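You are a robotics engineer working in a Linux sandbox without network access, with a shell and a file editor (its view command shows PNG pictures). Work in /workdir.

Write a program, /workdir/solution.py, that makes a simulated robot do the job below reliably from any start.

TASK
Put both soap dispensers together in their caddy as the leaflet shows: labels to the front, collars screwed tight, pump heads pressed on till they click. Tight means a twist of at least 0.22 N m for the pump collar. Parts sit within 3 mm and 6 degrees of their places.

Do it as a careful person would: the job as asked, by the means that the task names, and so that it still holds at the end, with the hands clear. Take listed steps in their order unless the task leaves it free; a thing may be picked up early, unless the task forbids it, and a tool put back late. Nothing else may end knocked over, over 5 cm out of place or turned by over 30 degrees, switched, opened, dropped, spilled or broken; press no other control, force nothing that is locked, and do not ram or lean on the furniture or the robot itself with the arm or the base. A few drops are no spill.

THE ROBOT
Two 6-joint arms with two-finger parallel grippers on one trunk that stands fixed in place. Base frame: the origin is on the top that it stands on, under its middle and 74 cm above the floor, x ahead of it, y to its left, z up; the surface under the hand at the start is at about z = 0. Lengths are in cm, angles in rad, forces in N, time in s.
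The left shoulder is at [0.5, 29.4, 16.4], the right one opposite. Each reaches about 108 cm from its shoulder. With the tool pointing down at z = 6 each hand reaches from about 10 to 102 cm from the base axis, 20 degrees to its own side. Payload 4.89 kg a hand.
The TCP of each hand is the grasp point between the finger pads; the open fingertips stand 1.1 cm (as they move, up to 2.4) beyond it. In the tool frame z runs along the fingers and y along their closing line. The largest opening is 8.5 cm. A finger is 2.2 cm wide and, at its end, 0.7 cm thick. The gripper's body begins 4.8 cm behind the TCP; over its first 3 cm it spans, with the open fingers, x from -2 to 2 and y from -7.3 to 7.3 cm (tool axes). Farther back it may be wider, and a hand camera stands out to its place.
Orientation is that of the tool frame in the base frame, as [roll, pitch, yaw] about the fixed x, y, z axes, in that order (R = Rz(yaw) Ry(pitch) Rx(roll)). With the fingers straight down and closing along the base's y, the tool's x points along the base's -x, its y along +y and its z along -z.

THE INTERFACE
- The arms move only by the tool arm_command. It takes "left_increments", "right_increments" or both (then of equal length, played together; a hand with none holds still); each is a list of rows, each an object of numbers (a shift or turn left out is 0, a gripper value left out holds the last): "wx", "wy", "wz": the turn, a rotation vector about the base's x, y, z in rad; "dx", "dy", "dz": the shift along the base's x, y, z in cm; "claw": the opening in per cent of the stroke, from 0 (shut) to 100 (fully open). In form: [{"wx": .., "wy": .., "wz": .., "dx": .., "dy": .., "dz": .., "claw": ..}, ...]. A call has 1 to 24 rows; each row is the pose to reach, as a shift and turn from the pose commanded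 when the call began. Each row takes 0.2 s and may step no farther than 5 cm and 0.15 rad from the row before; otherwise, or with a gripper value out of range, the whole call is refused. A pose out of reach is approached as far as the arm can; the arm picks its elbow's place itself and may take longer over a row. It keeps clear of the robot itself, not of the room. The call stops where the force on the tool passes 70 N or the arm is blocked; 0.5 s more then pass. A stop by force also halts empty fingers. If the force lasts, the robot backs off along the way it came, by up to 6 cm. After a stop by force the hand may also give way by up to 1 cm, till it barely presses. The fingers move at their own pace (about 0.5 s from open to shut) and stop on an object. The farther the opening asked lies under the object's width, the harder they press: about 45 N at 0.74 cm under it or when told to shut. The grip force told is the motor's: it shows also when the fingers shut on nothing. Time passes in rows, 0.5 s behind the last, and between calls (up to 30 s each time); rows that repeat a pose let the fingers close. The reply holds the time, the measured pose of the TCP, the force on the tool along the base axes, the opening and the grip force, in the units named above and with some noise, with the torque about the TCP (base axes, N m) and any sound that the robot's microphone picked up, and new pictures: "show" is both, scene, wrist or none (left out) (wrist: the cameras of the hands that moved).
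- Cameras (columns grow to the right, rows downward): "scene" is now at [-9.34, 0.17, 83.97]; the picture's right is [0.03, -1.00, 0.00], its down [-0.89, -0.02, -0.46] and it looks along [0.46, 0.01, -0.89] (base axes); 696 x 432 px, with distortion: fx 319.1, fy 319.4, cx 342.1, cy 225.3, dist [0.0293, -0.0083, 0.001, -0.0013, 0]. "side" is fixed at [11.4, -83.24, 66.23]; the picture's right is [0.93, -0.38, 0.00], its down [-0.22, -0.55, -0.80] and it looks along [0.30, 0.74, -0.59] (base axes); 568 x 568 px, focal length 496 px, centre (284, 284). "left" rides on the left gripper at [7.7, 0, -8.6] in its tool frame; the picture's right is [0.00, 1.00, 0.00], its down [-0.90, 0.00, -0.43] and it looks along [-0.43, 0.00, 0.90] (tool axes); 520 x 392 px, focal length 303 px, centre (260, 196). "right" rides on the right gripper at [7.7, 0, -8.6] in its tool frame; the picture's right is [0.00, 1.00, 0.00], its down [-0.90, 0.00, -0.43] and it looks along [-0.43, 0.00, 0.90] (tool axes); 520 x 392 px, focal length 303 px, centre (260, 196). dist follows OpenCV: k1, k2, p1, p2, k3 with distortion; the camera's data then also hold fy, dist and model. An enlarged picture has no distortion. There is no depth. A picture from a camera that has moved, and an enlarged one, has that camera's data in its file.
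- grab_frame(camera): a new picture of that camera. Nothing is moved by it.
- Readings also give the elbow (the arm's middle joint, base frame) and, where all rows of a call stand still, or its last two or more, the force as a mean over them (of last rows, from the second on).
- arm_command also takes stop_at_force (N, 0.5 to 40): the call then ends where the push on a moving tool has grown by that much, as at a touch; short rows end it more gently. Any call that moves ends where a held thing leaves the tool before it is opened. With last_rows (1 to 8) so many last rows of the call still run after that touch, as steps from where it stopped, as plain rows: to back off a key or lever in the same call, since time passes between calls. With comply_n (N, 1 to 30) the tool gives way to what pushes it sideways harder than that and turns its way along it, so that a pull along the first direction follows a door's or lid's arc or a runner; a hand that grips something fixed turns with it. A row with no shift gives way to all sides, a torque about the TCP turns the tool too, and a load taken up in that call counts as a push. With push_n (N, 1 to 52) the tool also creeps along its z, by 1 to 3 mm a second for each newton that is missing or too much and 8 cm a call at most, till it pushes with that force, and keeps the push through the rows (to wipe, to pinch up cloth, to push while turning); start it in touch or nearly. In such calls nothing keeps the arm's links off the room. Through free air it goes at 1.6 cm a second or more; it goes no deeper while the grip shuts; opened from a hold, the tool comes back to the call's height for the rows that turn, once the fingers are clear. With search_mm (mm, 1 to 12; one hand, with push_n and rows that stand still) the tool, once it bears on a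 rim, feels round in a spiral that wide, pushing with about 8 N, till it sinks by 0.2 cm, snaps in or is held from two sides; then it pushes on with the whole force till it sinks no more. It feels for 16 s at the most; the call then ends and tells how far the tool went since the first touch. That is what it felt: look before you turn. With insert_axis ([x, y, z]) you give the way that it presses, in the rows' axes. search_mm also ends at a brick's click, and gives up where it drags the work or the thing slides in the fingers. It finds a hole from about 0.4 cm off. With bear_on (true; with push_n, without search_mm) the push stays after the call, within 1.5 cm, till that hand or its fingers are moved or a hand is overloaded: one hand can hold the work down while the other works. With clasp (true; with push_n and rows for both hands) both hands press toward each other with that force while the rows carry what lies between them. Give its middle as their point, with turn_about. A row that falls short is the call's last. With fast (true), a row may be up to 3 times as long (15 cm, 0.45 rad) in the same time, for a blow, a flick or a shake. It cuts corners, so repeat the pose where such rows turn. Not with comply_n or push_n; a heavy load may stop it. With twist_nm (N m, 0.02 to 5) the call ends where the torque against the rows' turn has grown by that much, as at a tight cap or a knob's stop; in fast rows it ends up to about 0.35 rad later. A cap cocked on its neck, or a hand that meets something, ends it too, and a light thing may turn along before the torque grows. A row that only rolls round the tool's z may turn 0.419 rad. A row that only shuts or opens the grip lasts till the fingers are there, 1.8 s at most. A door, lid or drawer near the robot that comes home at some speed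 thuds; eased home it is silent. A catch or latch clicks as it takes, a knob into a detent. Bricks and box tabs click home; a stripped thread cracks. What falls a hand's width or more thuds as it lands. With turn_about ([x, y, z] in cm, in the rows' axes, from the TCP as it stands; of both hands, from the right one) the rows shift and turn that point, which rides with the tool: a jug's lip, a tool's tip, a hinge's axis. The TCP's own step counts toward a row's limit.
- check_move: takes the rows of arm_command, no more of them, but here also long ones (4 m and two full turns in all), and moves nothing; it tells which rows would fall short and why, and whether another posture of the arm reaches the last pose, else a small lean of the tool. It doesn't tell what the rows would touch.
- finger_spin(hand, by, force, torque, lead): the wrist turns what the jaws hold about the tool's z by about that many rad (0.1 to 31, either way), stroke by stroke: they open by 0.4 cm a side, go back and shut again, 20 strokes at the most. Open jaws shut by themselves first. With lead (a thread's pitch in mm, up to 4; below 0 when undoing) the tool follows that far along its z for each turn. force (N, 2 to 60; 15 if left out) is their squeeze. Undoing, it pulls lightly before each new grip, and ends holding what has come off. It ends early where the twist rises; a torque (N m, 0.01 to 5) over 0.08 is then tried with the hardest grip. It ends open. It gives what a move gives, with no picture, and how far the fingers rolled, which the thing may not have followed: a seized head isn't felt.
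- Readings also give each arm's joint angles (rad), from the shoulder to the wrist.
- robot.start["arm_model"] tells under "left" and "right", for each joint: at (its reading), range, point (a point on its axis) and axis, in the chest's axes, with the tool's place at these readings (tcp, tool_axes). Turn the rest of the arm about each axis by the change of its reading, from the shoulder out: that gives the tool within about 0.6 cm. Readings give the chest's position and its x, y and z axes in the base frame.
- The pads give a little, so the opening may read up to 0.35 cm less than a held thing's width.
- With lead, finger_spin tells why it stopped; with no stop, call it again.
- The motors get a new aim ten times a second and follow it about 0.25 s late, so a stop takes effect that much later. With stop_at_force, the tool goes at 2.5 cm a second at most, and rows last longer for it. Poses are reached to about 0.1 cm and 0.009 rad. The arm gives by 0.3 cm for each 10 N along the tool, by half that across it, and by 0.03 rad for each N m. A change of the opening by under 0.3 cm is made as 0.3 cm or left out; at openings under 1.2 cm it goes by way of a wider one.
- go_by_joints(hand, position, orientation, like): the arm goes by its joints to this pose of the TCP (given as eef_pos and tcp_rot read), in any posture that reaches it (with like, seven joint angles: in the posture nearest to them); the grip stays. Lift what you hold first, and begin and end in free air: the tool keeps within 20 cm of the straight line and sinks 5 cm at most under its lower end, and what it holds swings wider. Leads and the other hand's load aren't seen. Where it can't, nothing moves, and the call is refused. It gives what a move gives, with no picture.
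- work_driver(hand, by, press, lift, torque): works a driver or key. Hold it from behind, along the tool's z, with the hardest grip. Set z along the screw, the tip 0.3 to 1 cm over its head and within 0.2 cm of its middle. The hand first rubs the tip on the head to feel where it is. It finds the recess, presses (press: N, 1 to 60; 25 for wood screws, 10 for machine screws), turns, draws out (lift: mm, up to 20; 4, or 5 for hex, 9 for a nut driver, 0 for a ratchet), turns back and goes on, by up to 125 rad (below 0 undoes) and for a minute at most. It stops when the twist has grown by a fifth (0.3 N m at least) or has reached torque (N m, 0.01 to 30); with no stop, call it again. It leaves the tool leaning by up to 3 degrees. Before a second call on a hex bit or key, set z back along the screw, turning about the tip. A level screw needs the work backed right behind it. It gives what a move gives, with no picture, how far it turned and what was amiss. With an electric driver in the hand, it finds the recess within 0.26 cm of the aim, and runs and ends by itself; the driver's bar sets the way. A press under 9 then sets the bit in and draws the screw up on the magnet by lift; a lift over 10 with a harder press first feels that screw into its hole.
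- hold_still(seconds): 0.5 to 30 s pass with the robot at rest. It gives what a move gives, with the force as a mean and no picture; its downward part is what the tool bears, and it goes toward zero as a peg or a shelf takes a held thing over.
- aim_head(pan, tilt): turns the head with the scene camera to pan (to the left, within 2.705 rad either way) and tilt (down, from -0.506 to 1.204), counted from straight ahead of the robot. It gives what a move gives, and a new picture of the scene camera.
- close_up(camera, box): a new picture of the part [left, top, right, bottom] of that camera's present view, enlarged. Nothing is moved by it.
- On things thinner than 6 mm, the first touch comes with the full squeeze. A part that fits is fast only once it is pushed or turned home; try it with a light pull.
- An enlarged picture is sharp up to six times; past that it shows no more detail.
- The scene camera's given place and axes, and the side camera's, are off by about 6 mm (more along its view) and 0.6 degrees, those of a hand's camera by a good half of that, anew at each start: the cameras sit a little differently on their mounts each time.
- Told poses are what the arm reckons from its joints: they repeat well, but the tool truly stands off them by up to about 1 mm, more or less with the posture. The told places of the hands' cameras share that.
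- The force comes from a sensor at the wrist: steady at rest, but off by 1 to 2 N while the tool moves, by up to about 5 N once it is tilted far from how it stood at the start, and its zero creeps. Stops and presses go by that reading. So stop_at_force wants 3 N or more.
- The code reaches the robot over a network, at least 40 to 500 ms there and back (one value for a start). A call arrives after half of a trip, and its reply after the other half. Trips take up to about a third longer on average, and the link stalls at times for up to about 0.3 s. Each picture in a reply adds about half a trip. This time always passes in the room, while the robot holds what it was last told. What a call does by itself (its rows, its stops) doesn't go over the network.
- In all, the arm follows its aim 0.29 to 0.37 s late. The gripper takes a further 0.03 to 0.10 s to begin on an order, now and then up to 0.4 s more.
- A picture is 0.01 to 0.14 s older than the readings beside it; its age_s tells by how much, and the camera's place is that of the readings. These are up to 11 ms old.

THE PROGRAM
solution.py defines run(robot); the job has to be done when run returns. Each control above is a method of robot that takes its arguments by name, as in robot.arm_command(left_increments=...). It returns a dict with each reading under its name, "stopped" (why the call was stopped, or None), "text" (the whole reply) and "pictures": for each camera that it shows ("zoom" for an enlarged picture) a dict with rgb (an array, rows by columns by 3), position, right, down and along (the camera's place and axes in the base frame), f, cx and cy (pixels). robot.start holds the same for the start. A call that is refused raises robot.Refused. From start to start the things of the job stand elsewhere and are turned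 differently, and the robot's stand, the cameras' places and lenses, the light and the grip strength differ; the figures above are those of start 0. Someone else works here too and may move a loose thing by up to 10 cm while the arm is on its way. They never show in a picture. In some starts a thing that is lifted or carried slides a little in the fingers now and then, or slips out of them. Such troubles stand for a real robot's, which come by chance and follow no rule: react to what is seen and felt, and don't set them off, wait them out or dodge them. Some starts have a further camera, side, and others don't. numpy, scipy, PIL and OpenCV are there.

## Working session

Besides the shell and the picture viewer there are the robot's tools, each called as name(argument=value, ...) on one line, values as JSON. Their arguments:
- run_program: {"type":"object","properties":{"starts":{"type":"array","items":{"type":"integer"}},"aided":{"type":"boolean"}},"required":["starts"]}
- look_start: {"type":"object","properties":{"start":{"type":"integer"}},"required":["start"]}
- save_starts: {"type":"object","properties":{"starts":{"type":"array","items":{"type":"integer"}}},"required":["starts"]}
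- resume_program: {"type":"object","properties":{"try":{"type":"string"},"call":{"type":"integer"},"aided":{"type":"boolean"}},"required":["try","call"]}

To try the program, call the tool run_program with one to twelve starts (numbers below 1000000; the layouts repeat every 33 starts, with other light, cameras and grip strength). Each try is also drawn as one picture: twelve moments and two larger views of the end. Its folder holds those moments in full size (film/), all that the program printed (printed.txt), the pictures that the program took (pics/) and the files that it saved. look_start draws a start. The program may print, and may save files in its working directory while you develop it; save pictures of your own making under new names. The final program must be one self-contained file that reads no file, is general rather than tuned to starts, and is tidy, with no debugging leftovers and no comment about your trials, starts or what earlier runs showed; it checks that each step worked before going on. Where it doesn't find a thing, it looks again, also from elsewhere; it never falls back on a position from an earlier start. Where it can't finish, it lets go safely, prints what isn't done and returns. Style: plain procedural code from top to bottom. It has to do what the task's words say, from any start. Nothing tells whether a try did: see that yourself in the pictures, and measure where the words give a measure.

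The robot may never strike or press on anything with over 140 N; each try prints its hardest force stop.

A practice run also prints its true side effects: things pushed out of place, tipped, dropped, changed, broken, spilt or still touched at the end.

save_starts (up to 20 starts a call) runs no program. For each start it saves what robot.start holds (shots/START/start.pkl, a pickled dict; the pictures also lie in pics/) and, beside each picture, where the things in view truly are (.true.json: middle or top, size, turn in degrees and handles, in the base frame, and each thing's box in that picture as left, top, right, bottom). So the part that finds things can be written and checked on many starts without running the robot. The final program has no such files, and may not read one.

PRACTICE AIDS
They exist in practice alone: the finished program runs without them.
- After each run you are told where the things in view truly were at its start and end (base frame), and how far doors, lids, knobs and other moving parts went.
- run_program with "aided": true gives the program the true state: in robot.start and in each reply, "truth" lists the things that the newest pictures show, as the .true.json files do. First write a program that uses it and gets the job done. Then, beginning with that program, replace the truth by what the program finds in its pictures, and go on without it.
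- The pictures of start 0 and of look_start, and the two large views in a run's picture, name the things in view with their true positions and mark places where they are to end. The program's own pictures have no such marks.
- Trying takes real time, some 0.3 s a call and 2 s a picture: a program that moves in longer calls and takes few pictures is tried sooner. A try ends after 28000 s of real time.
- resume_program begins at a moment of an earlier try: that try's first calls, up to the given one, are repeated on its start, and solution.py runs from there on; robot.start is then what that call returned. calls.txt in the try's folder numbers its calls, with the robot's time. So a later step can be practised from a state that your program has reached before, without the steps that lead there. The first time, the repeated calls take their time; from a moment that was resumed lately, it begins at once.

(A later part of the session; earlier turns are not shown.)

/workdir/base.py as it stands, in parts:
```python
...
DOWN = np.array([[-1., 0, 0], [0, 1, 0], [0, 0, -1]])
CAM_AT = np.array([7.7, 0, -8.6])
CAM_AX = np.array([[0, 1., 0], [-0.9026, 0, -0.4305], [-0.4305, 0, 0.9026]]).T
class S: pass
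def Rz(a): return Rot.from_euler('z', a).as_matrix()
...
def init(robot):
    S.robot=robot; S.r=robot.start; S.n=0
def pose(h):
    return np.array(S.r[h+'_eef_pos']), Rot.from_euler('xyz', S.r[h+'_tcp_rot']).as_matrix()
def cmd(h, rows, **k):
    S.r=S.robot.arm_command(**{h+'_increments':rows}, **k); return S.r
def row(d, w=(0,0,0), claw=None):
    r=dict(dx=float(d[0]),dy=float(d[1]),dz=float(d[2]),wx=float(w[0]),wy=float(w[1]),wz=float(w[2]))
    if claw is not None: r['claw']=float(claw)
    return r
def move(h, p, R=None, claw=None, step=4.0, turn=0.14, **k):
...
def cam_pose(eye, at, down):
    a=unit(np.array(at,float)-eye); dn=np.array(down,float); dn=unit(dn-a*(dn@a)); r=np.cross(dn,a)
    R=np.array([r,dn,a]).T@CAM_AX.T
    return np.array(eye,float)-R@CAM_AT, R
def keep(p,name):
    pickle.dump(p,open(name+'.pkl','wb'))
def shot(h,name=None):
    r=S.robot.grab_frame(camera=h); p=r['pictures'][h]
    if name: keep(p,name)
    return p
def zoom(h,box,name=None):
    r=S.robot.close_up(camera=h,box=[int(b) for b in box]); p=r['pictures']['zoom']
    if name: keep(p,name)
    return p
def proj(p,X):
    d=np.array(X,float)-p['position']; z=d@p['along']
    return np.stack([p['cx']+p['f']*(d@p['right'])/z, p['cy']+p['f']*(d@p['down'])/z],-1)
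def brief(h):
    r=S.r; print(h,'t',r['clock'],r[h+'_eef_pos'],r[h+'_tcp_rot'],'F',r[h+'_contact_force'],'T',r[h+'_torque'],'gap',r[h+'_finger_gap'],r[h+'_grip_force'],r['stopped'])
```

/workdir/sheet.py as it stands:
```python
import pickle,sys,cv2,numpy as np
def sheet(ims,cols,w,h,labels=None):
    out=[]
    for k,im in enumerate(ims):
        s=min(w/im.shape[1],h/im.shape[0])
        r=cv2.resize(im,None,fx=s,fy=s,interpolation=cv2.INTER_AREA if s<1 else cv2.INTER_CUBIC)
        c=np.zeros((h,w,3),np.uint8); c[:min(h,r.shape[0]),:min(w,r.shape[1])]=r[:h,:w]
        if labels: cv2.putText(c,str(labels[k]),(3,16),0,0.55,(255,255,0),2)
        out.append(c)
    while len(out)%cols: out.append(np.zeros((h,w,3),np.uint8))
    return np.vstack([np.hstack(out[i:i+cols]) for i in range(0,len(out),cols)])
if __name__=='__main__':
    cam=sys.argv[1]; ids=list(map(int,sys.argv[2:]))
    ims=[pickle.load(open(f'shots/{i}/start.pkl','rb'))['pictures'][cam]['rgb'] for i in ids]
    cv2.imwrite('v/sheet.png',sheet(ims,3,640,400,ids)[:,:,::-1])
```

View /workdir/v/a.png

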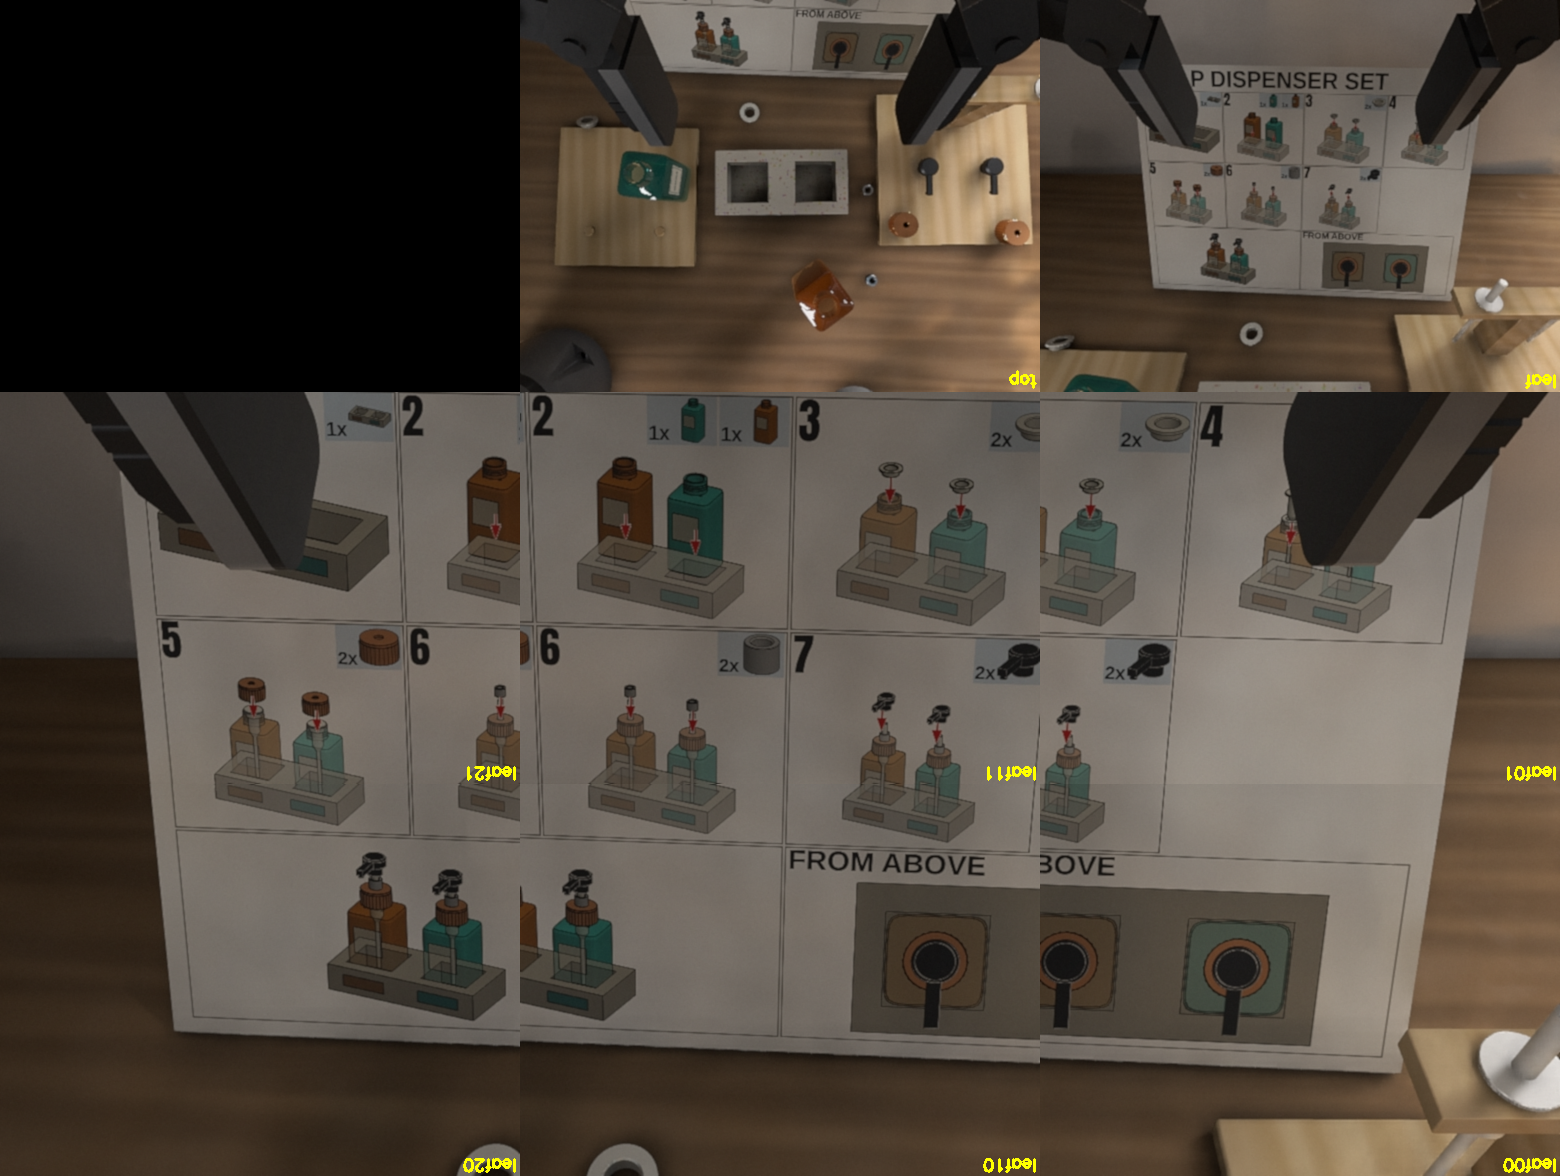

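```bash
cd /workdir; cat > e2.py <<'E'
def zoom_at(h,c,X,size,name):
    d=np.array(X,float)-c['position']; z=d@c['along']; u,v=proj(c,X)
    hh=max(size*c['f']/z/2,33); ww=hh*520/392
    b=[u-ww,v-hh,u+ww,v+hh]
    if b[0]<0 or b[1]<0 or b[2]>520 or b[3]>392: print('out',name,b); return
    return zoom(h,b,name)
def run(robot):
    init(robot)
    p,R=pose('left'); move('left',p+[0,0,8])
    p,R=pose('right'); move('right',p+[-10,-15,8])
    # caddy from the front
    p,R=cam_pose(np.array([8,18,24.]),[34,10,4],[1,0,0]); print(p)
    move('left',p,R); brief('left')
    c=shot('left','c1')
    zoom_at('left',c,[31,10,2],15,'c1_caddy')
    zoom_at('left',c,[34.3,25.9,7],14,'c1_dish')
    zoom_at('left',c,[34.3,25.9,11],4,'c1_neck')
    zoom_at('left',c,[44.6,14.6,0.4],4,'c1_seal')
    zoom_at('left',c,[33,-2.4,0.6],4,'c1_sleeve')
    p,R=cam_pose(np.array([34,10,24.]),[34,10,0],[1,0,0]); print(p)
    move('left',p+[0,0,10],R);move('left',p,R); brief('left')
    c=shot('left','c2')
    zoom_at('left',c,[34,10,2],15,'c2_caddy')
    zoom_at('left',c,[34,14.3,2],8,'c2_pocket')
    p,R=cam_pose(np.array([34.3,25.9,32.]),[34.3,25.9,0],[1,0,0]); print(p)
    move('left',p+[0,-15,0],R);move('left',p,R); brief('left')
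    c=shot('left','c3')
    zoom_at('left',c,[34.3,25.9,11],7,'c3_neck')
    zoom_at('left',c,[43.2,38.1,.9],4,'c3_seal')
    p,R=cam_pose(np.array([38,25,22.]),[43.2,38.1,0],[1,0,0]); print(p)
    p,R=pose('left'); move('left',p+[0,20,10])
    p,R=cam_pose(np.array([14,-20,25.]),[38,-15,5],[1,0,0]); print(p)
    move('right',p+[0,0,10],R);move('right',p,R); brief('right')
    c=shot('right','c4')
    zoom_at('right',c,[43.5,-19.5,8],16,'c4_insert')
    zoom_at('right',c,[43.5,-19.5,13],5,'c4_inserttop')
    zoom_at('right',c,[34.6,-19.5,2],5,'c4_head')
    zoom_at('right',c,[34.6,-10.5,2],5,'c4_head2')
    zoom_at('right',c,[28,-7,2],5,'c4_collar')
    zoom_at('right',c,[26.8,-22.2,2],5,'c4_collar2')
    p,R=cam_pose(np.array([32,-40,24.]),[36,-15,5],[0,1,0]); print(p)
    q,_=pose('right'); move('right',q+[0,0,10])
    move('right',p+[0,0,10],R);move('right',p,R); brief('right')
    c=shot('right','c5')
    zoom_at('right',c,[43.5,-19.5,8],16,'c5_insert')
    zoom_at('right',c,[43.5,-19.5,13],5,'c5_inserttop')
    zoom_at('right',c,[34.6,-19.5,2],5,'c5_head')
    zoom_at('right',c,[26.8,-22.2,2],5,'c5_collar2')
    p,R=cam_pose(np.array([34,-15,32.]),[34,-15,5],[1,0,0]); print(p)
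    q,_=pose('right'); move('right',q+[0,0,10])
    move('right',p,R); brief('right')
    c=shot('right','c6')
    zoom_at('right',c,[43.5,-15,11],12,'c6_insert')
    zoom_at('right',c,[34.6,-19.5,2],5,'c6_head')
    zoom_at('right',c,[28,-7,2],5,'c6_collar')
    zoom_at('right',c,[33,-2.4,0.6],4,'c6_sleeve')
E
cat base.py e2.py > solution.py
```

```text
(no output)
```

run_program(starts=[1])

```text
start 1: the program ran to its end; ended at 38 s after 43 calls; force stops 0; side effects: none; picture: runs/005_start1/film.png
truly, at the start (base frame, cm): soap caddy middle [34.0, 10.0, 1.8], turned -90.0 degrees; hand soap bottle middle [19.6, 5.2, 5.7], turned -55.0 degrees; neck seal middle [43.2, 38.1, 0.9], turned 110.0 degrees; pump insert middle [43.5, -10.5, 8.1], turned -90.0 degrees; stem sleeve middle [20.1, -2.7, 0.6], turned 57.0 degrees; dish soap bottle middle [34.3, 25.9, 6.7], turned -7.0 degrees; neck seal middle [44.6, 14.6, 0.4], turned 87.0 degrees; pump insert middle [43.5, -19.5, 8.1], turned -90.0 degrees; stem sleeve middle [33.0, -2.4, 0.6], turned -60.0 degrees; pump collar middle [28.0, -7.0, 2.0], turned -90.0 degrees; pump head middle [34.6, -10.5, 2.1], turned -90.0 degrees; pump collar middle [26.8, -22.2, 2.0], turned -109.0 degrees; pump head middle [34.6, -19.5, 2.1], turned -90.0 degrees; leaflet middle [59.8, 8.0, 13.3], turned -93.0 degrees; bottle board middle [32.4, 32.3, 0.7], turned -91.0 degrees; pump board middle [36.0, -15.0, 5.7], turned -90.0 degrees
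truly, at the end (base frame, cm): soap caddy middle [34.0, 10.0, 1.8], turned -90.0 degrees; hand soap bottle middle [19.6, 5.2, 5.7], turned -55.0 degrees; neck seal middle [43.2, 38.1, 0.9], turned 110.0 degrees; pump insert middle [43.5, -10.5, 8.1], turned -90.0 degrees; stem sleeve middle [20.1, -2.7, 0.6], turned 57.0 degrees; dish soap bottle middle [34.3, 25.9, 6.7], turned -7.0 degrees; neck seal middle [44.6, 14.6, 0.4], turned 87.0 degrees; pump insert middle [43.5, -19.5, 8.1], turned -90.0 degrees; stem sleeve middle [33.0, -2.4, 0.6], turned -60.0 degrees; pump collar middle [28.0, -7.0, 2.0], turned -90.0 degrees; pump head middle [34.6, -10.5, 2.1], turned -90.0 degrees; pump collar middle [26.8, -22.2, 2.0], turned -109.0 degrees; pump head middle [34.6, -19.5, 2.1], turned -90.0 degrees; pump board middle [36.0, -15.0, 5.7], turned -90.0 degrees; bottle board middle [32.4, 32.3, 0.7], turned -91.0 degrees; napkin middle [37.2, -43.3, 2.7], its own corners [[41.1, -43.1, 0.6], [45.0, -49.4, 2.5], [28.7, -56.2, 0.7], [29.4, -31.4, 4.4]], 36% lying open
[18.60202281 16.30418857 19.76047142]
left t 6.1 [18.6, 16.42, 19.73] [-2.726, 0.4, -2.969] F [0.0, 1.1, -0.2] T [-0.12, -0.02, -0.09] gap 8.52 0.0 None
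[37.24772 10.      12.92279]
left t 11.4 [37.21, 9.96, 12.95] [3.141, -0.447, -3.14] F [0.3, -1.3, 2.2] T [0.16, -0.09, -0.04] gap 8.52 0.1 None
[37.54772 25.9     20.92279]
left t 15.3 [37.48, 25.9, 20.9] [-3.136, -0.452, 3.135] F [-0.3, -0.2, 2.2] T [0.03, -0.17, 0.0] gap 8.52 0.0 None
[43.38737325 30.22326073 13.22811175]
[ 24.51900751 -18.84692871  20.38771485]
right t 22.2 [24.49, -18.79, 20.39] [2.879, 0.402, 3.039] F [0.1, -0.6, 0.3] T [0.04, 0.05, 0.05] gap 8.52 0.1 None
[ 32.87135581 -29.25932122  19.86105991]
right t 30.3 [32.9, -29.26, 19.87] [-2.909, 0.454, -1.468] F [0.1, -0.9, 0.3] T [0.06, 0.02, 0.02] gap 8.52 0.1 None
[ 37.24772 -15.       20.92279]
right t 36.7 [37.31, -15.0, 20.93] [3.14, -0.438, 3.138] F [-0.2, 0.2, 0.0] T [-0.01, -0.05, 0.01] gap 8.52 0.1 None
out c6_insert [np.float64(145.3110481111146), np.float64(244.0086531538027), np.float64(374.54992556321463), np.float64(416.8194992330781)]
```

```bash
cd /workdir; cat > sh.py <<'E'
import sys,cv2,pickle,os
from sheet import sheet
# usage: sh.py out cols w h files...   (pkl pictures are turned by 180 degrees)
out,cols,w,h=sys.argv[1],int(sys.argv[2]),int(sys.argv[3]),int(sys.argv[4])
ims=[pickle.load(open(f,'rb'))['rgb'][::-1,::-1].copy() if f.endswith('pkl') else cv2.imread(f)[:,:,::-1] for f in sys.argv[5:]]
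cv2.imwrite(out,sheet(ims,cols,w,h,[os.path.basename(f)[:-4] for f in sys.argv[5:]])[:,:,::-1])
E
R=runs/005_start1; python3 sh.py v/a.png 3 520 392 $R/c[123]*.pkl;  python3 sh.py v/b.png 4 480 362 $R/c[456]*.pkl
```

```text
(no output)
```

View /workdir/v/a.png

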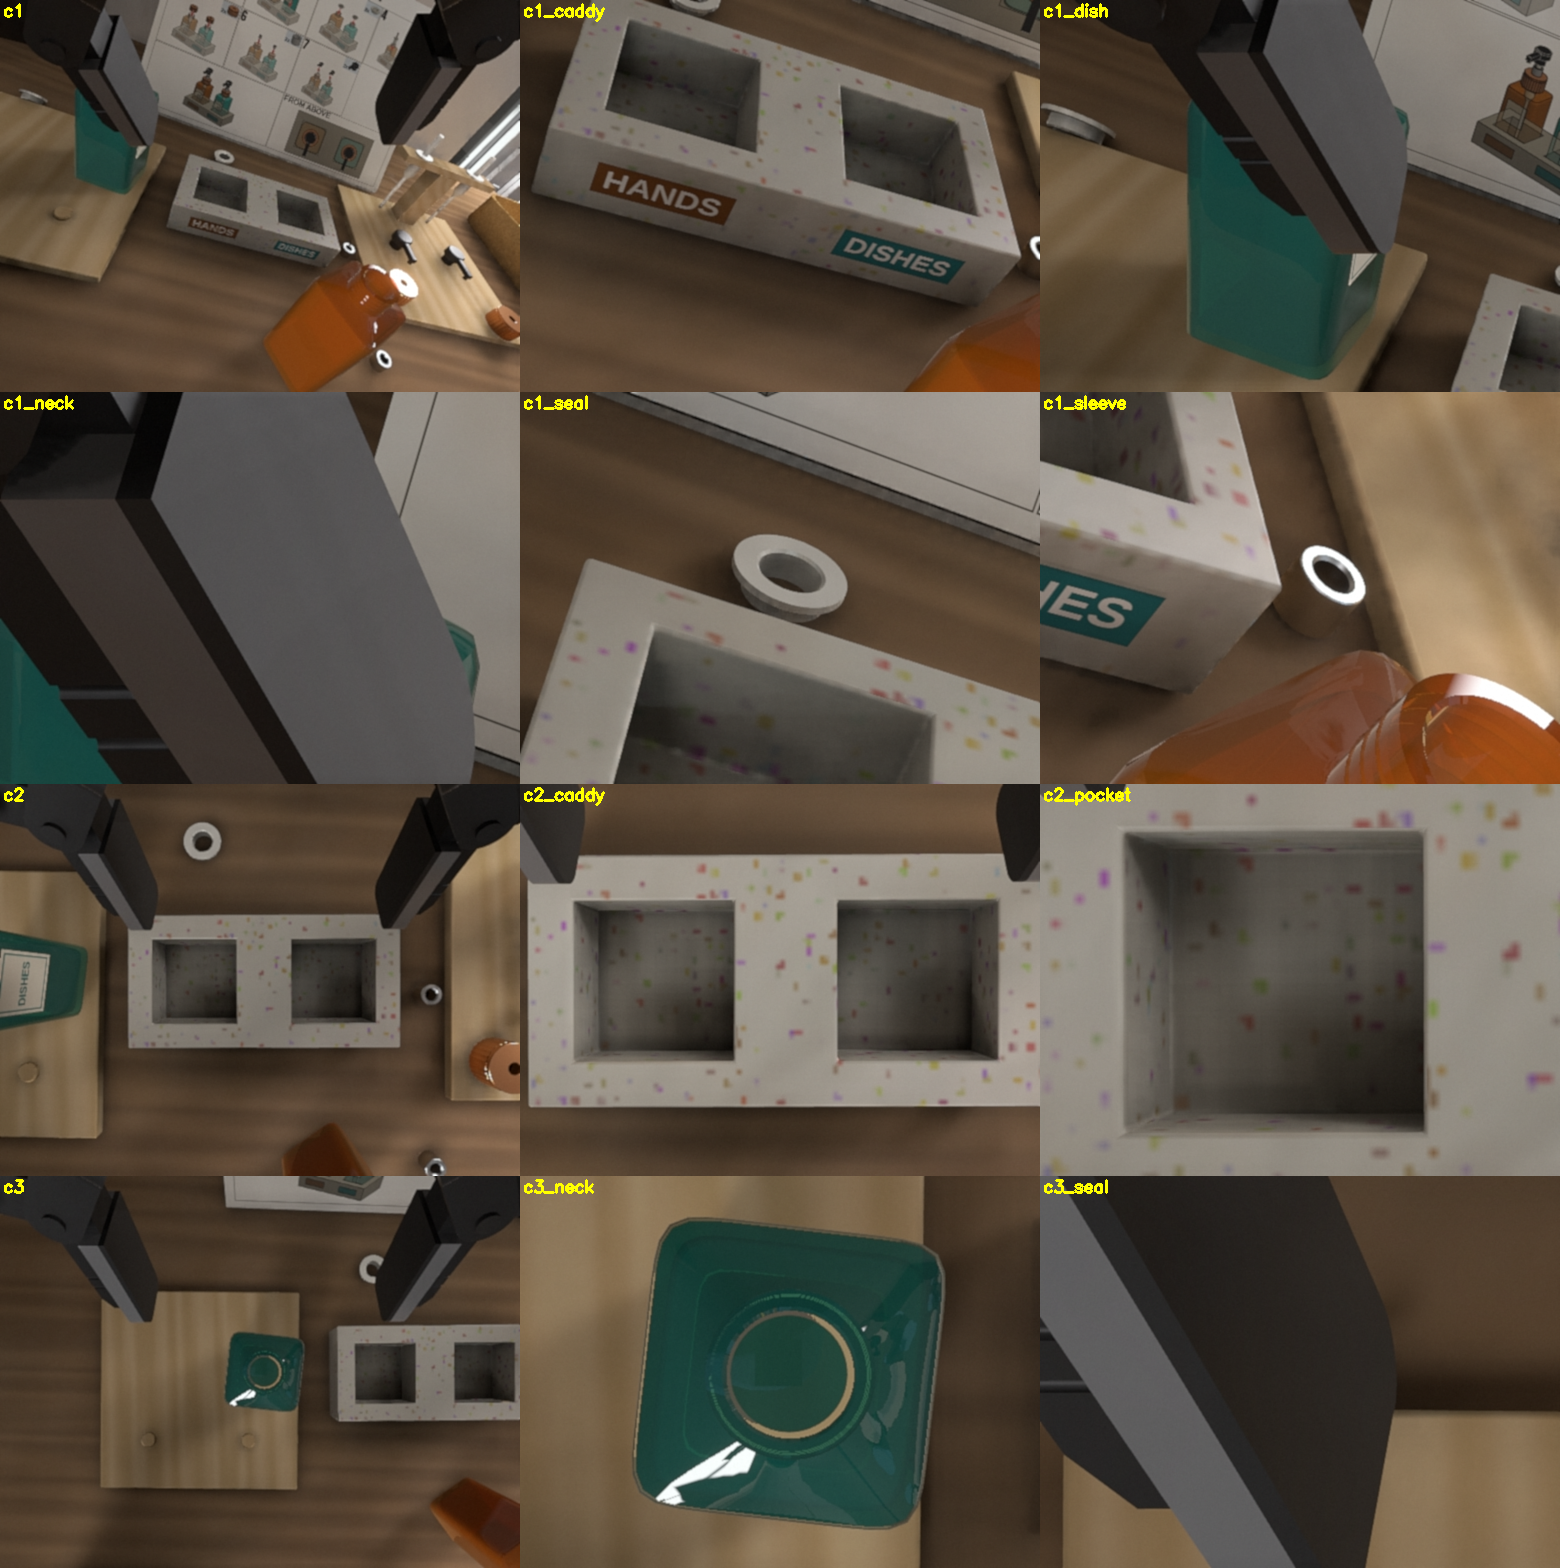

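View /workdir/v/b.png

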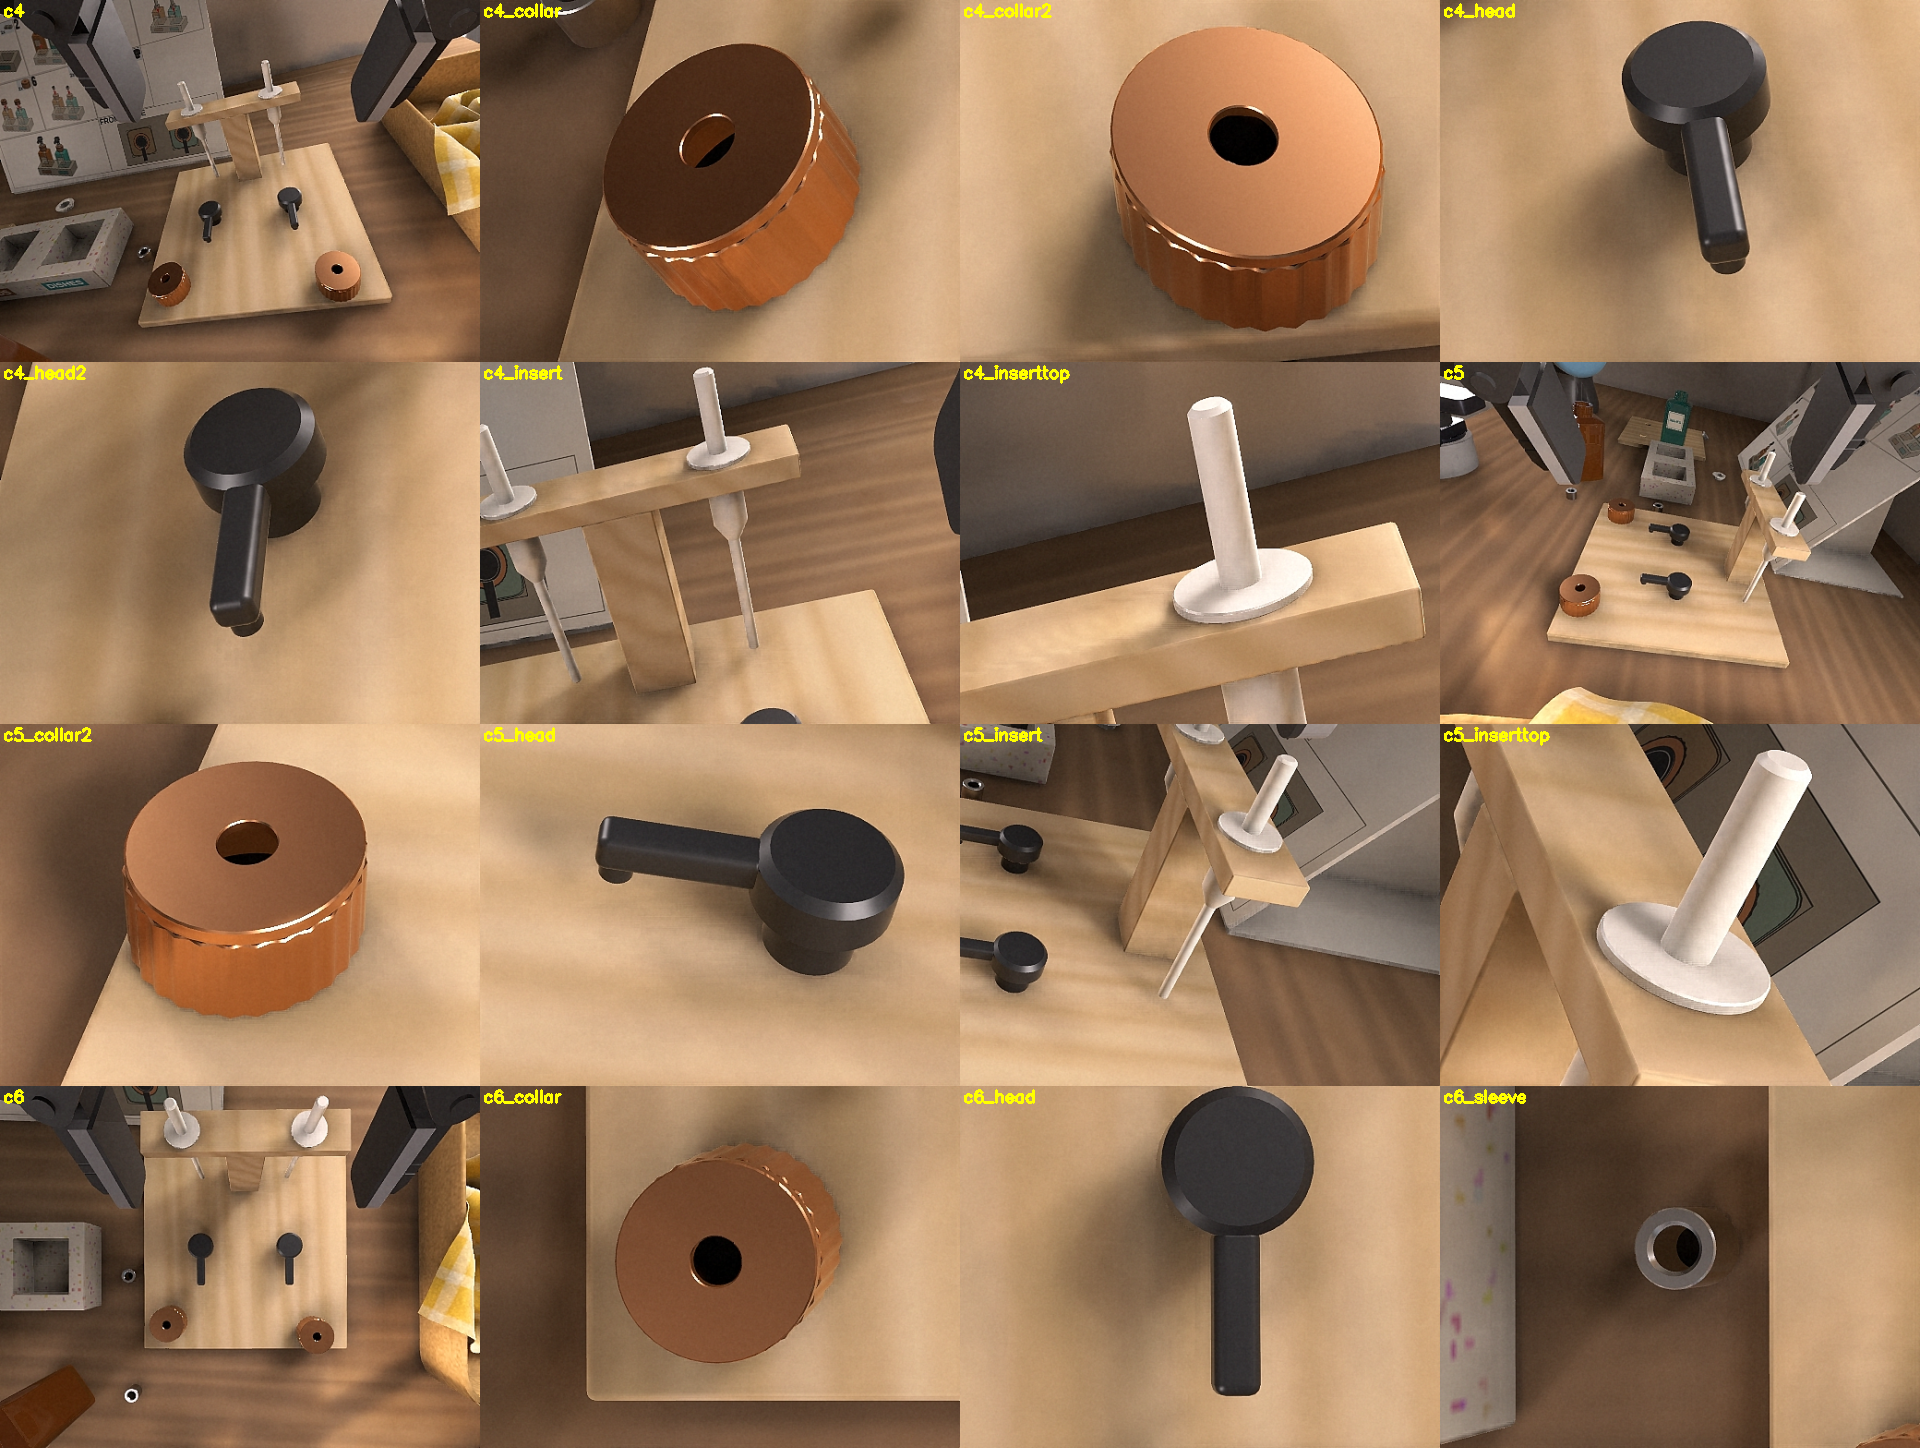

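```bash
cd /workdir; cat >> base.py <<'E'
def zoom_at(h,c,X,size,name):
    d=np.array(X,float)-c['position']; z=d@c['along']; u,v=proj(c,X)
    hh=max(size*c['f']/z/2,33); ww=hh*520/392
    u=np.clip(u,ww,520-ww); v=np.clip(v,hh,392-hh)
    return zoom(h,[u-ww,v-hh,u+ww,v+hh],name)
def camnow(h):
    p,R=pose(h); A=R@CAM_AX
    return dict(position=p+R@CAM_AT,right=A[:,0],down=A[:,1],along=A[:,2],f=302.6,cx=260,cy=196)
def zm(h,X,size,name): return zoom_at(h,camnow(h),X,size,name)
def D(a): return Rz(np.radians(a))@DOWN
def fine(h,p,R,claw=None):
    move(h,p,R,claw)
    for i in range(2):
        if np.linalg.norm(pose(h)[0]-p)<0.03: break
        move(h,p,R)
def grip(h,gap):
    cmd(h,[row((0,0,0),claw=np.clip(gap/8.5*100,0,100))]); brief(h)
def tr(name=None):
    for t in S.r.get('truth',[]):
        if name is None or name in t['name']: print('   ',t['name'],t['centre'],t.get('yaw'),t.get('tilt'),t.get('foot_top_z'))
def extra():
    t=S.r['text'].split('\n')
    print('   |',[l for l in t if not l.startswith(('left_','right_','chest','clock','head pan')) and 'joints allow' not in l])
def down(h,dz,f=6,step=0.5,**k):
    n=min(24,max(1,int(np.ceil(dz/step))))
    cmd(h,[row((0,0,-dz*(i+1)/n)) for i in range(n)],stop_at_force=f,**k); brief(h); extra()
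def up(h,dz):
    p,R=pose(h); move(h,p+[0,0,dz],R)
E
cat > e3.py <<'E'
def run(robot):
    init(robot); h='left'
    up('left',8)
    p,R=pose('right'); move('right',p+[-10,-15,8])
    p,R=cam_pose(np.array([32,-24,24.]),[34,10,9],[0,1,0]); print(p)
    move('right',p+[0,0,10],R); move('right',p,R); brief('right')
    for (x,y,z0,ps,ty) in ((19.6,5.2,0,35,14.6),(34.3,25.9,1,83,5.4)):
        move(h,[x,y,30],D(ps),100)
        fine(h,[x,y,z0+16],D(ps)); brief(h)
        robot.hold_still(seconds=1); S.r=robot.hold_still(seconds=0.5); brief(h)
        shot(h,f'a{ps}_hover')
        fine(h,[x,y,z0+7.5],D(ps)); brief(h)
        grip(h,4.8); shot(h,f'a{ps}_grip'); tr('bottle')
        move(h,[x,y,22],D(ps)); brief(h)
        move(h,[34,ty,22],D(0)); brief(h)
        S.r=robot.hold_still(seconds=0.5); brief(h)
        fine(h,[34,ty,12],D(0)); brief(h)
        shot(h,f'a{ps}_over'); S.r=robot.grab_frame(camera='right'); keep(S.r['pictures']['right'],f'a{ps}_side'); tr('bottle')
        zm('right',[34,ty,13],8,f'a{ps}_sidez')
        down(h,5)
        grip(h,7); S.r=robot.grab_frame(camera='right'); tr('bottle');tr('caddy')
        up(h,12)
        zm('right',[34,ty,10.5],5,f'a{ps}_neck')
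        zm('right',[34,ty,7],12,f'a{ps}_body')
        zm(h,[34,ty,11.9],5,f'a{ps}_necktop')
E
cat base.py e3.py > solution.py
```

```text
(no output)
```

run_program(starts=[1], aided=true)

```text
start 1: the program crashed; ended at 32 s after 24 calls; force stops 0; side effects: soap hands is still touched; picture: runs/006_start1/film.png
truly, at the start (base frame, cm): soap caddy middle [34.0, 10.0, 1.8], turned -90.0 degrees; hand soap bottle middle [19.6, 5.2, 5.7], turned -55.0 degrees; neck seal middle [43.2, 38.1, 0.9], turned 110.0 degrees; pump insert middle [43.5, -10.5, 8.1], turned -90.0 degrees; stem sleeve middle [20.1, -2.7, 0.6], turned 57.0 degrees; dish soap bottle middle [34.3, 25.9, 6.7], turned -7.0 degrees; neck seal middle [44.6, 14.6, 0.4], turned 87.0 degrees; pump insert middle [43.5, -19.5, 8.1], turned -90.0 degrees; stem sleeve middle [33.0, -2.4, 0.6], turned -60.0 degrees; pump collar middle [28.0, -7.0, 2.0], turned -90.0 degrees; pump head middle [34.6, -10.5, 2.1], turned -90.0 degrees; pump collar middle [26.8, -22.2, 2.0], turned -109.0 degrees; pump head middle [34.6, -19.5, 2.1], turned -90.0 degrees; leaflet middle [59.8, 8.0, 13.3], turned -93.0 degrees; bottle board middle [32.4, 32.3, 0.7], turned -91.0 degrees; pump board middle [36.0, -15.0, 5.7], turned -90.0 degrees
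truly, at the end (base frame, cm): soap caddy middle [34.0, 10.0, 1.8], turned -90.0 degrees; hand soap bottle middle [34.0, 14.6, 10.1], turned -90.0 degrees; neck seal middle [43.2, 38.1, 0.9], turned 110.0 degrees; pump insert middle [43.5, -10.5, 8.1], turned -90.0 degrees; stem sleeve middle [20.1, -2.7, 0.6], turned 57.0 degrees; dish soap bottle middle [34.3, 25.9, 6.7], turned -7.0 degrees; neck seal middle [44.6, 14.6, 0.4], turned 87.0 degrees; pump insert middle [43.5, -19.5, 8.1], turned -90.0 degrees; stem sleeve middle [33.0, -2.4, 0.6], turned -60.0 degrees; pump collar middle [28.0, -7.0, 2.0], turned -90.0 degrees; pump head middle [34.6, -10.5, 2.1], turned -90.0 degrees; pump collar middle [26.8, -22.2, 2.0], turned -109.0 degrees; pump head middle [34.6, -19.5, 2.1], turned -90.0 degrees; bottle board middle [32.4, 32.3, 0.7], turned -91.0 degrees; pump board middle [36.0, -15.0, 5.7], turned -90.0 degrees; leaflet middle [59.8, 8.0, 13.3], turned -93.0 degrees
[ 32.20315611 -12.55930853  22.47632915]
right t 7.9 [32.16, -12.57, 22.48] [-2.976, 0.703, -1.459] F [0.0, -1.7, -0.4] T [0.16, -0.02, -0.01] gap 8.52 0.1 None
left t 14.7 [19.59, 5.24, 15.99] [-3.136, -0.004, -2.533] F [0.0, -0.8, 0.4] T [0.12, -0.01, 0.02] gap 8.52 0.0 None
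left t 17.5 [19.59, 5.23, 15.99] [-3.138, -0.004, -2.533] F [-0.5, -1.1, -0.1] T [0.17, -0.06, 0.0] gap 8.52 0.1 None
left t 21.3 [19.56, 5.19, 7.54] [3.135, 0.003, -2.534] F [0.9, 0.1, 0.9] T [0.0, 0.14, 0.0] gap 8.52 0.0 None
left t 23.2 [19.56, 5.19, 7.57] [3.136, 0.003, -2.534] F [0.5, 0.1, 1.1] T [0.02, 0.1, 0.01] gap 5.4 17.0 None
    hand soap bottle [19.6, 5.2, 5.7] -55.0 0 [0.0, 11.3]
    dish soap bottle [34.3, 25.9, 6.7] -7.0 0 [1.0, 12.3]
    bottle board [32.4, 32.3, 0.7] -91.0 0 [0.0, 1.4]
left t 25.1 [19.6, 5.22, 21.97] [3.14, 0.004, -2.525] F [0.2, -0.6, -1.1] T [0.08, 0.04, -0.01] gap 5.4 17.4 None
left t 27.1 [34.03, 14.63, 21.95] [-3.138, -0.002, 3.14] F [0.3, -0.3, -0.7] T [0.05, 0.04, -0.02] gap 5.4 17.6 None
left t 28.3 [34.03, 14.62, 21.96] [-3.14, -0.002, 3.141] F [0.0, -0.3, -0.9] T [0.03, 0.0, -0.01] gap 5.4 16.9 None
left t 31.8 [33.98, 14.59, 11.99] [-3.14, -0.002, 3.141] F [-0.1, 0.2, -0.8] T [-0.02, 0.0, 0.0] gap 5.4 17.5 None
    hand soap bottle [34.0, 14.6, 10.1] -90.0 0 [4.4, 15.8]
    dish soap bottle [34.3, 25.9, 6.7] -7.0 0 [1.0, 12.3]
    bottle board [32.4, 32.3, 0.7] -91.0 0 [0.0, 1.4]
Traceback (most recent call last):
  File "solution.py", line 98, in run
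    zm('right',[34,ty,13],8,f'a{ps}_sidez')
    ~~^^^^^^^^^^^^^^^^^^^^^^^^^^^^^^^^^^^^^
  File "solution.py", line 60, in zm
    def zm(h,X,size,name): return zoom_at(h,camnow(h),X,size,name)
                                            ~~~~~~^^^
  File "solution.py", line 58, in camnow
    p,R=pose(h); A=R@CAM_AX
        ~~~~^^^
  File "solution.py", line 15, in pose
    return np.array(S.r[h+'_eef_pos']), Rot.from_euler('xyz', S.r[h+'_tcp_rot']).as_matrix()
                    ~~~^^^^^^^^^^^^^^
KeyError: 'right_eef_pos'
```

```bash
cd /workdir; R=$(ls -d runs/* | tail -1); echo $R; cat $R/printed.txt; python3 sh.py v/a.png 4 480 362 $R/a*.pkl
```

```text
runs/006_start1
[ 32.20315611 -12.55930853  22.47632915]
right t 7.9 [32.16, -12.57, 22.48] [-2.976, 0.703, -1.459] F [0.0, -1.7, -0.4] T [0.16, -0.02, -0.01] gap 8.52 0.1 None
left t 14.7 [19.59, 5.24, 15.99] [-3.136, -0.004, -2.533] F [0.0, -0.8, 0.4] T [0.12, -0.01, 0.02] gap 8.52 0.0 None
left t 17.5 [19.59, 5.23, 15.99] [-3.138, -0.004, -2.533] F [-0.5, -1.1, -0.1] T [0.17, -0.06, 0.0] gap 8.52 0.1 None
left t 21.3 [19.56, 5.19, 7.54] [3.135, 0.003, -2.534] F [0.9, 0.1, 0.9] T [0.0, 0.14, 0.0] gap 8.52 0.0 None
left t 23.2 [19.56, 5.19, 7.57] [3.136, 0.003, -2.534] F [0.5, 0.1, 1.1] T [0.02, 0.1, 0.01] gap 5.4 17.0 None
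    hand soap bottle [19.6, 5.2, 5.7] -55.0 0 [0.0, 11.3]
    dish soap bottle [34.3, 25.9, 6.7] -7.0 0 [1.0, 12.3]
    bottle board [32.4, 32.3, 0.7] -91.0 0 [0.0, 1.4]
left t 25.1 [19.6, 5.22, 21.97] [3.14, 0.004, -2.525] F [0.2, -0.6, -1.1] T [0.08, 0.04, -0.01] gap 5.4 17.4 None
left t 27.1 [34.03, 14.63, 21.95] [-3.138, -0.002, 3.14] F [0.3, -0.3, -0.7] T [0.05, 0.04, -0.02] gap 5.4 17.6 None
left t 28.3 [34.03, 14.62, 21.96] [-3.14, -0.002, 3.141] F [0.0, -0.3, -0.9] T [0.03, 0.0, -0.01] gap 5.4 16.9 None
left t 31.8 [33.98, 14.59, 11.99] [-3.14, -0.002, 3.141] F [-0.1, 0.2, -0.8] T [-0.02, 0.0, 0.0] gap 5.4 17.5 None
    hand soap bottle [34.0, 14.6, 10.1] -90.0 0 [4.4, 15.8]
    dish soap bottle [34.3, 25.9, 6.7] -7.0 0 [1.0, 12.3]
    bottle board [32.4, 32.3, 0.7] -91.0 0 [0.0, 1.4]
Traceback (most recent call last):
  File "solution.py", line 98, in run
    zm('right',[34,ty,13],8,f'a{ps}_sidez')
    ~~^^^^^^^^^^^^^^^^^^^^^^^^^^^^^^^^^^^^^
  File "solution.py", line 60, in zm
    def zm(h,X,size,name): return zoom_at(h,camnow(h),X,size,name)
                                            ~~~~~~^^^
  File "solution.py", line 58, in camnow
    p,R=pose(h); A=R@CAM_AX
        ~~~~^^^
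  File "solution.py", line 15, in pose
    return np.array(S.r[h+'_eef_pos']), Rot.from_euler('xyz', S.r[h+'_tcp_rot']).as_matrix()
                    ~~~^^^^^^^^^^^^^^
KeyError: 'right_eef_pos'
```

View /workdir/v/a.png

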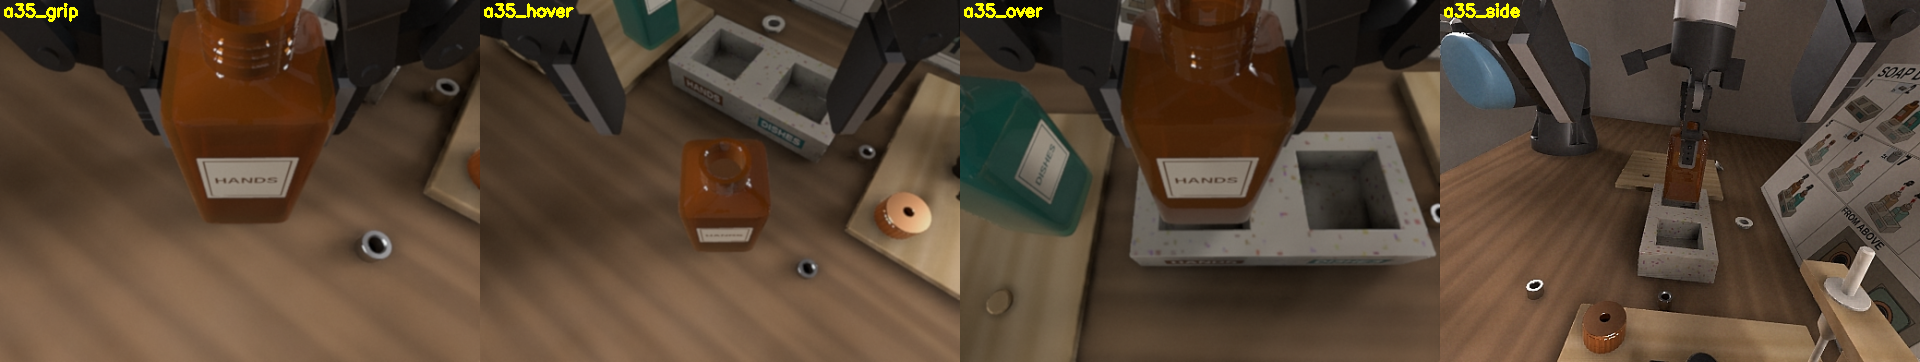

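```bash
cd /workdir; python3 - <<'E'
s=open('base.py').read()
s=s.replace("r=S.robot.grab_frame(camera=h); p=r['pictures'][h]","r=S.robot.grab_frame(camera=h); p=r['pictures'][h]; S.truth=r.get('truth',[])")
s=s.replace("p=r['pictures']['zoom']\n","p=r['pictures']['zoom']; S.truth=r.get('truth',[])\n")
s=s.replace("for t in S.r.get('truth',[]):","for t in S.truth:")
open('base.py','w').write(s)
E
cat > e3.py <<'E'
def run(robot):
    init(robot); h='left'
    up('left',8)
    p,R=pose('right'); move('right',p+[-10,-15,8])
    p,R=cam_pose(np.array([32,-24,24.]),[34,10,9],[0,1,0]); print(p)
    move('right',p+[0,0,10],R); move('right',p,R); brief('right')
    for (x,y,z0,ps,ty) in ((19.6,5.2,0,35,14.6),(34.3,25.9,1,83,5.4)):
        move(h,[x,y,30],D(ps),100)
        fine(h,[x,y,z0+16],D(ps)); brief(h)
        fine(h,[x,y,z0+7.5],D(ps)); brief(h)
        grip(h,0)
        move(h,[x,y,22],D(ps)); brief(h)
        move(h,[34,ty,22],D(0)); brief(h)
        fine(h,[34,ty,12],D(0)); brief(h)
        down(h,5)
        grip(h,7)
        up(h,12)
        zm('right',[34,ty,10.5],5,f'a{ps}_neck'); tr('bottle');tr('caddy')
        zm('right',[34,ty,7],12,f'a{ps}_body')
        zm(h,[34,ty,11.9],5,f'a{ps}_necktop')
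    # seal
    x,y,ps,ty=44.6,14.6,0,5.4
    move(h,[x,y,25],D(-90),50)
    ps=-90
    fine(h,[x,y,6],D(ps)); brief(h)
    shot(h,'b_hover')
    grip(h,3.4)
    zm('right',[x,y,7],8,'b_finger')
    down(h,6,f=4)
    up(h,0.15); brief(h)
    grip(h,2.2); zm(h,[x,y,0.8],5,'b_grip'); tr('seal')
    up(h,20); brief(h)
    move(h,[34,ty,22],D(0)); fine(h,[34,ty,14],D(0)); brief(h)
    zm('right',[34,ty,13],5,'b_over'); tr('seal')
    zm(h,[34,ty,12.5],5,'b_overh')
    down(h,2,f=4,step=0.2); zm('right',[34,ty,12],5,'b_touch'); tr('seal')
    cmd(h,[row((0,0,0))]*6,push_n=12); brief(h); extra()
    zm('right',[34,ty,12],5,'b_push'); tr('seal')
    grip(h,4); up(h,5); extra()
    zm('right',[34,ty,12],5,'b_done'); tr('seal')
E
cat base.py e3.py > solution.py
```

```text
(no output)
```

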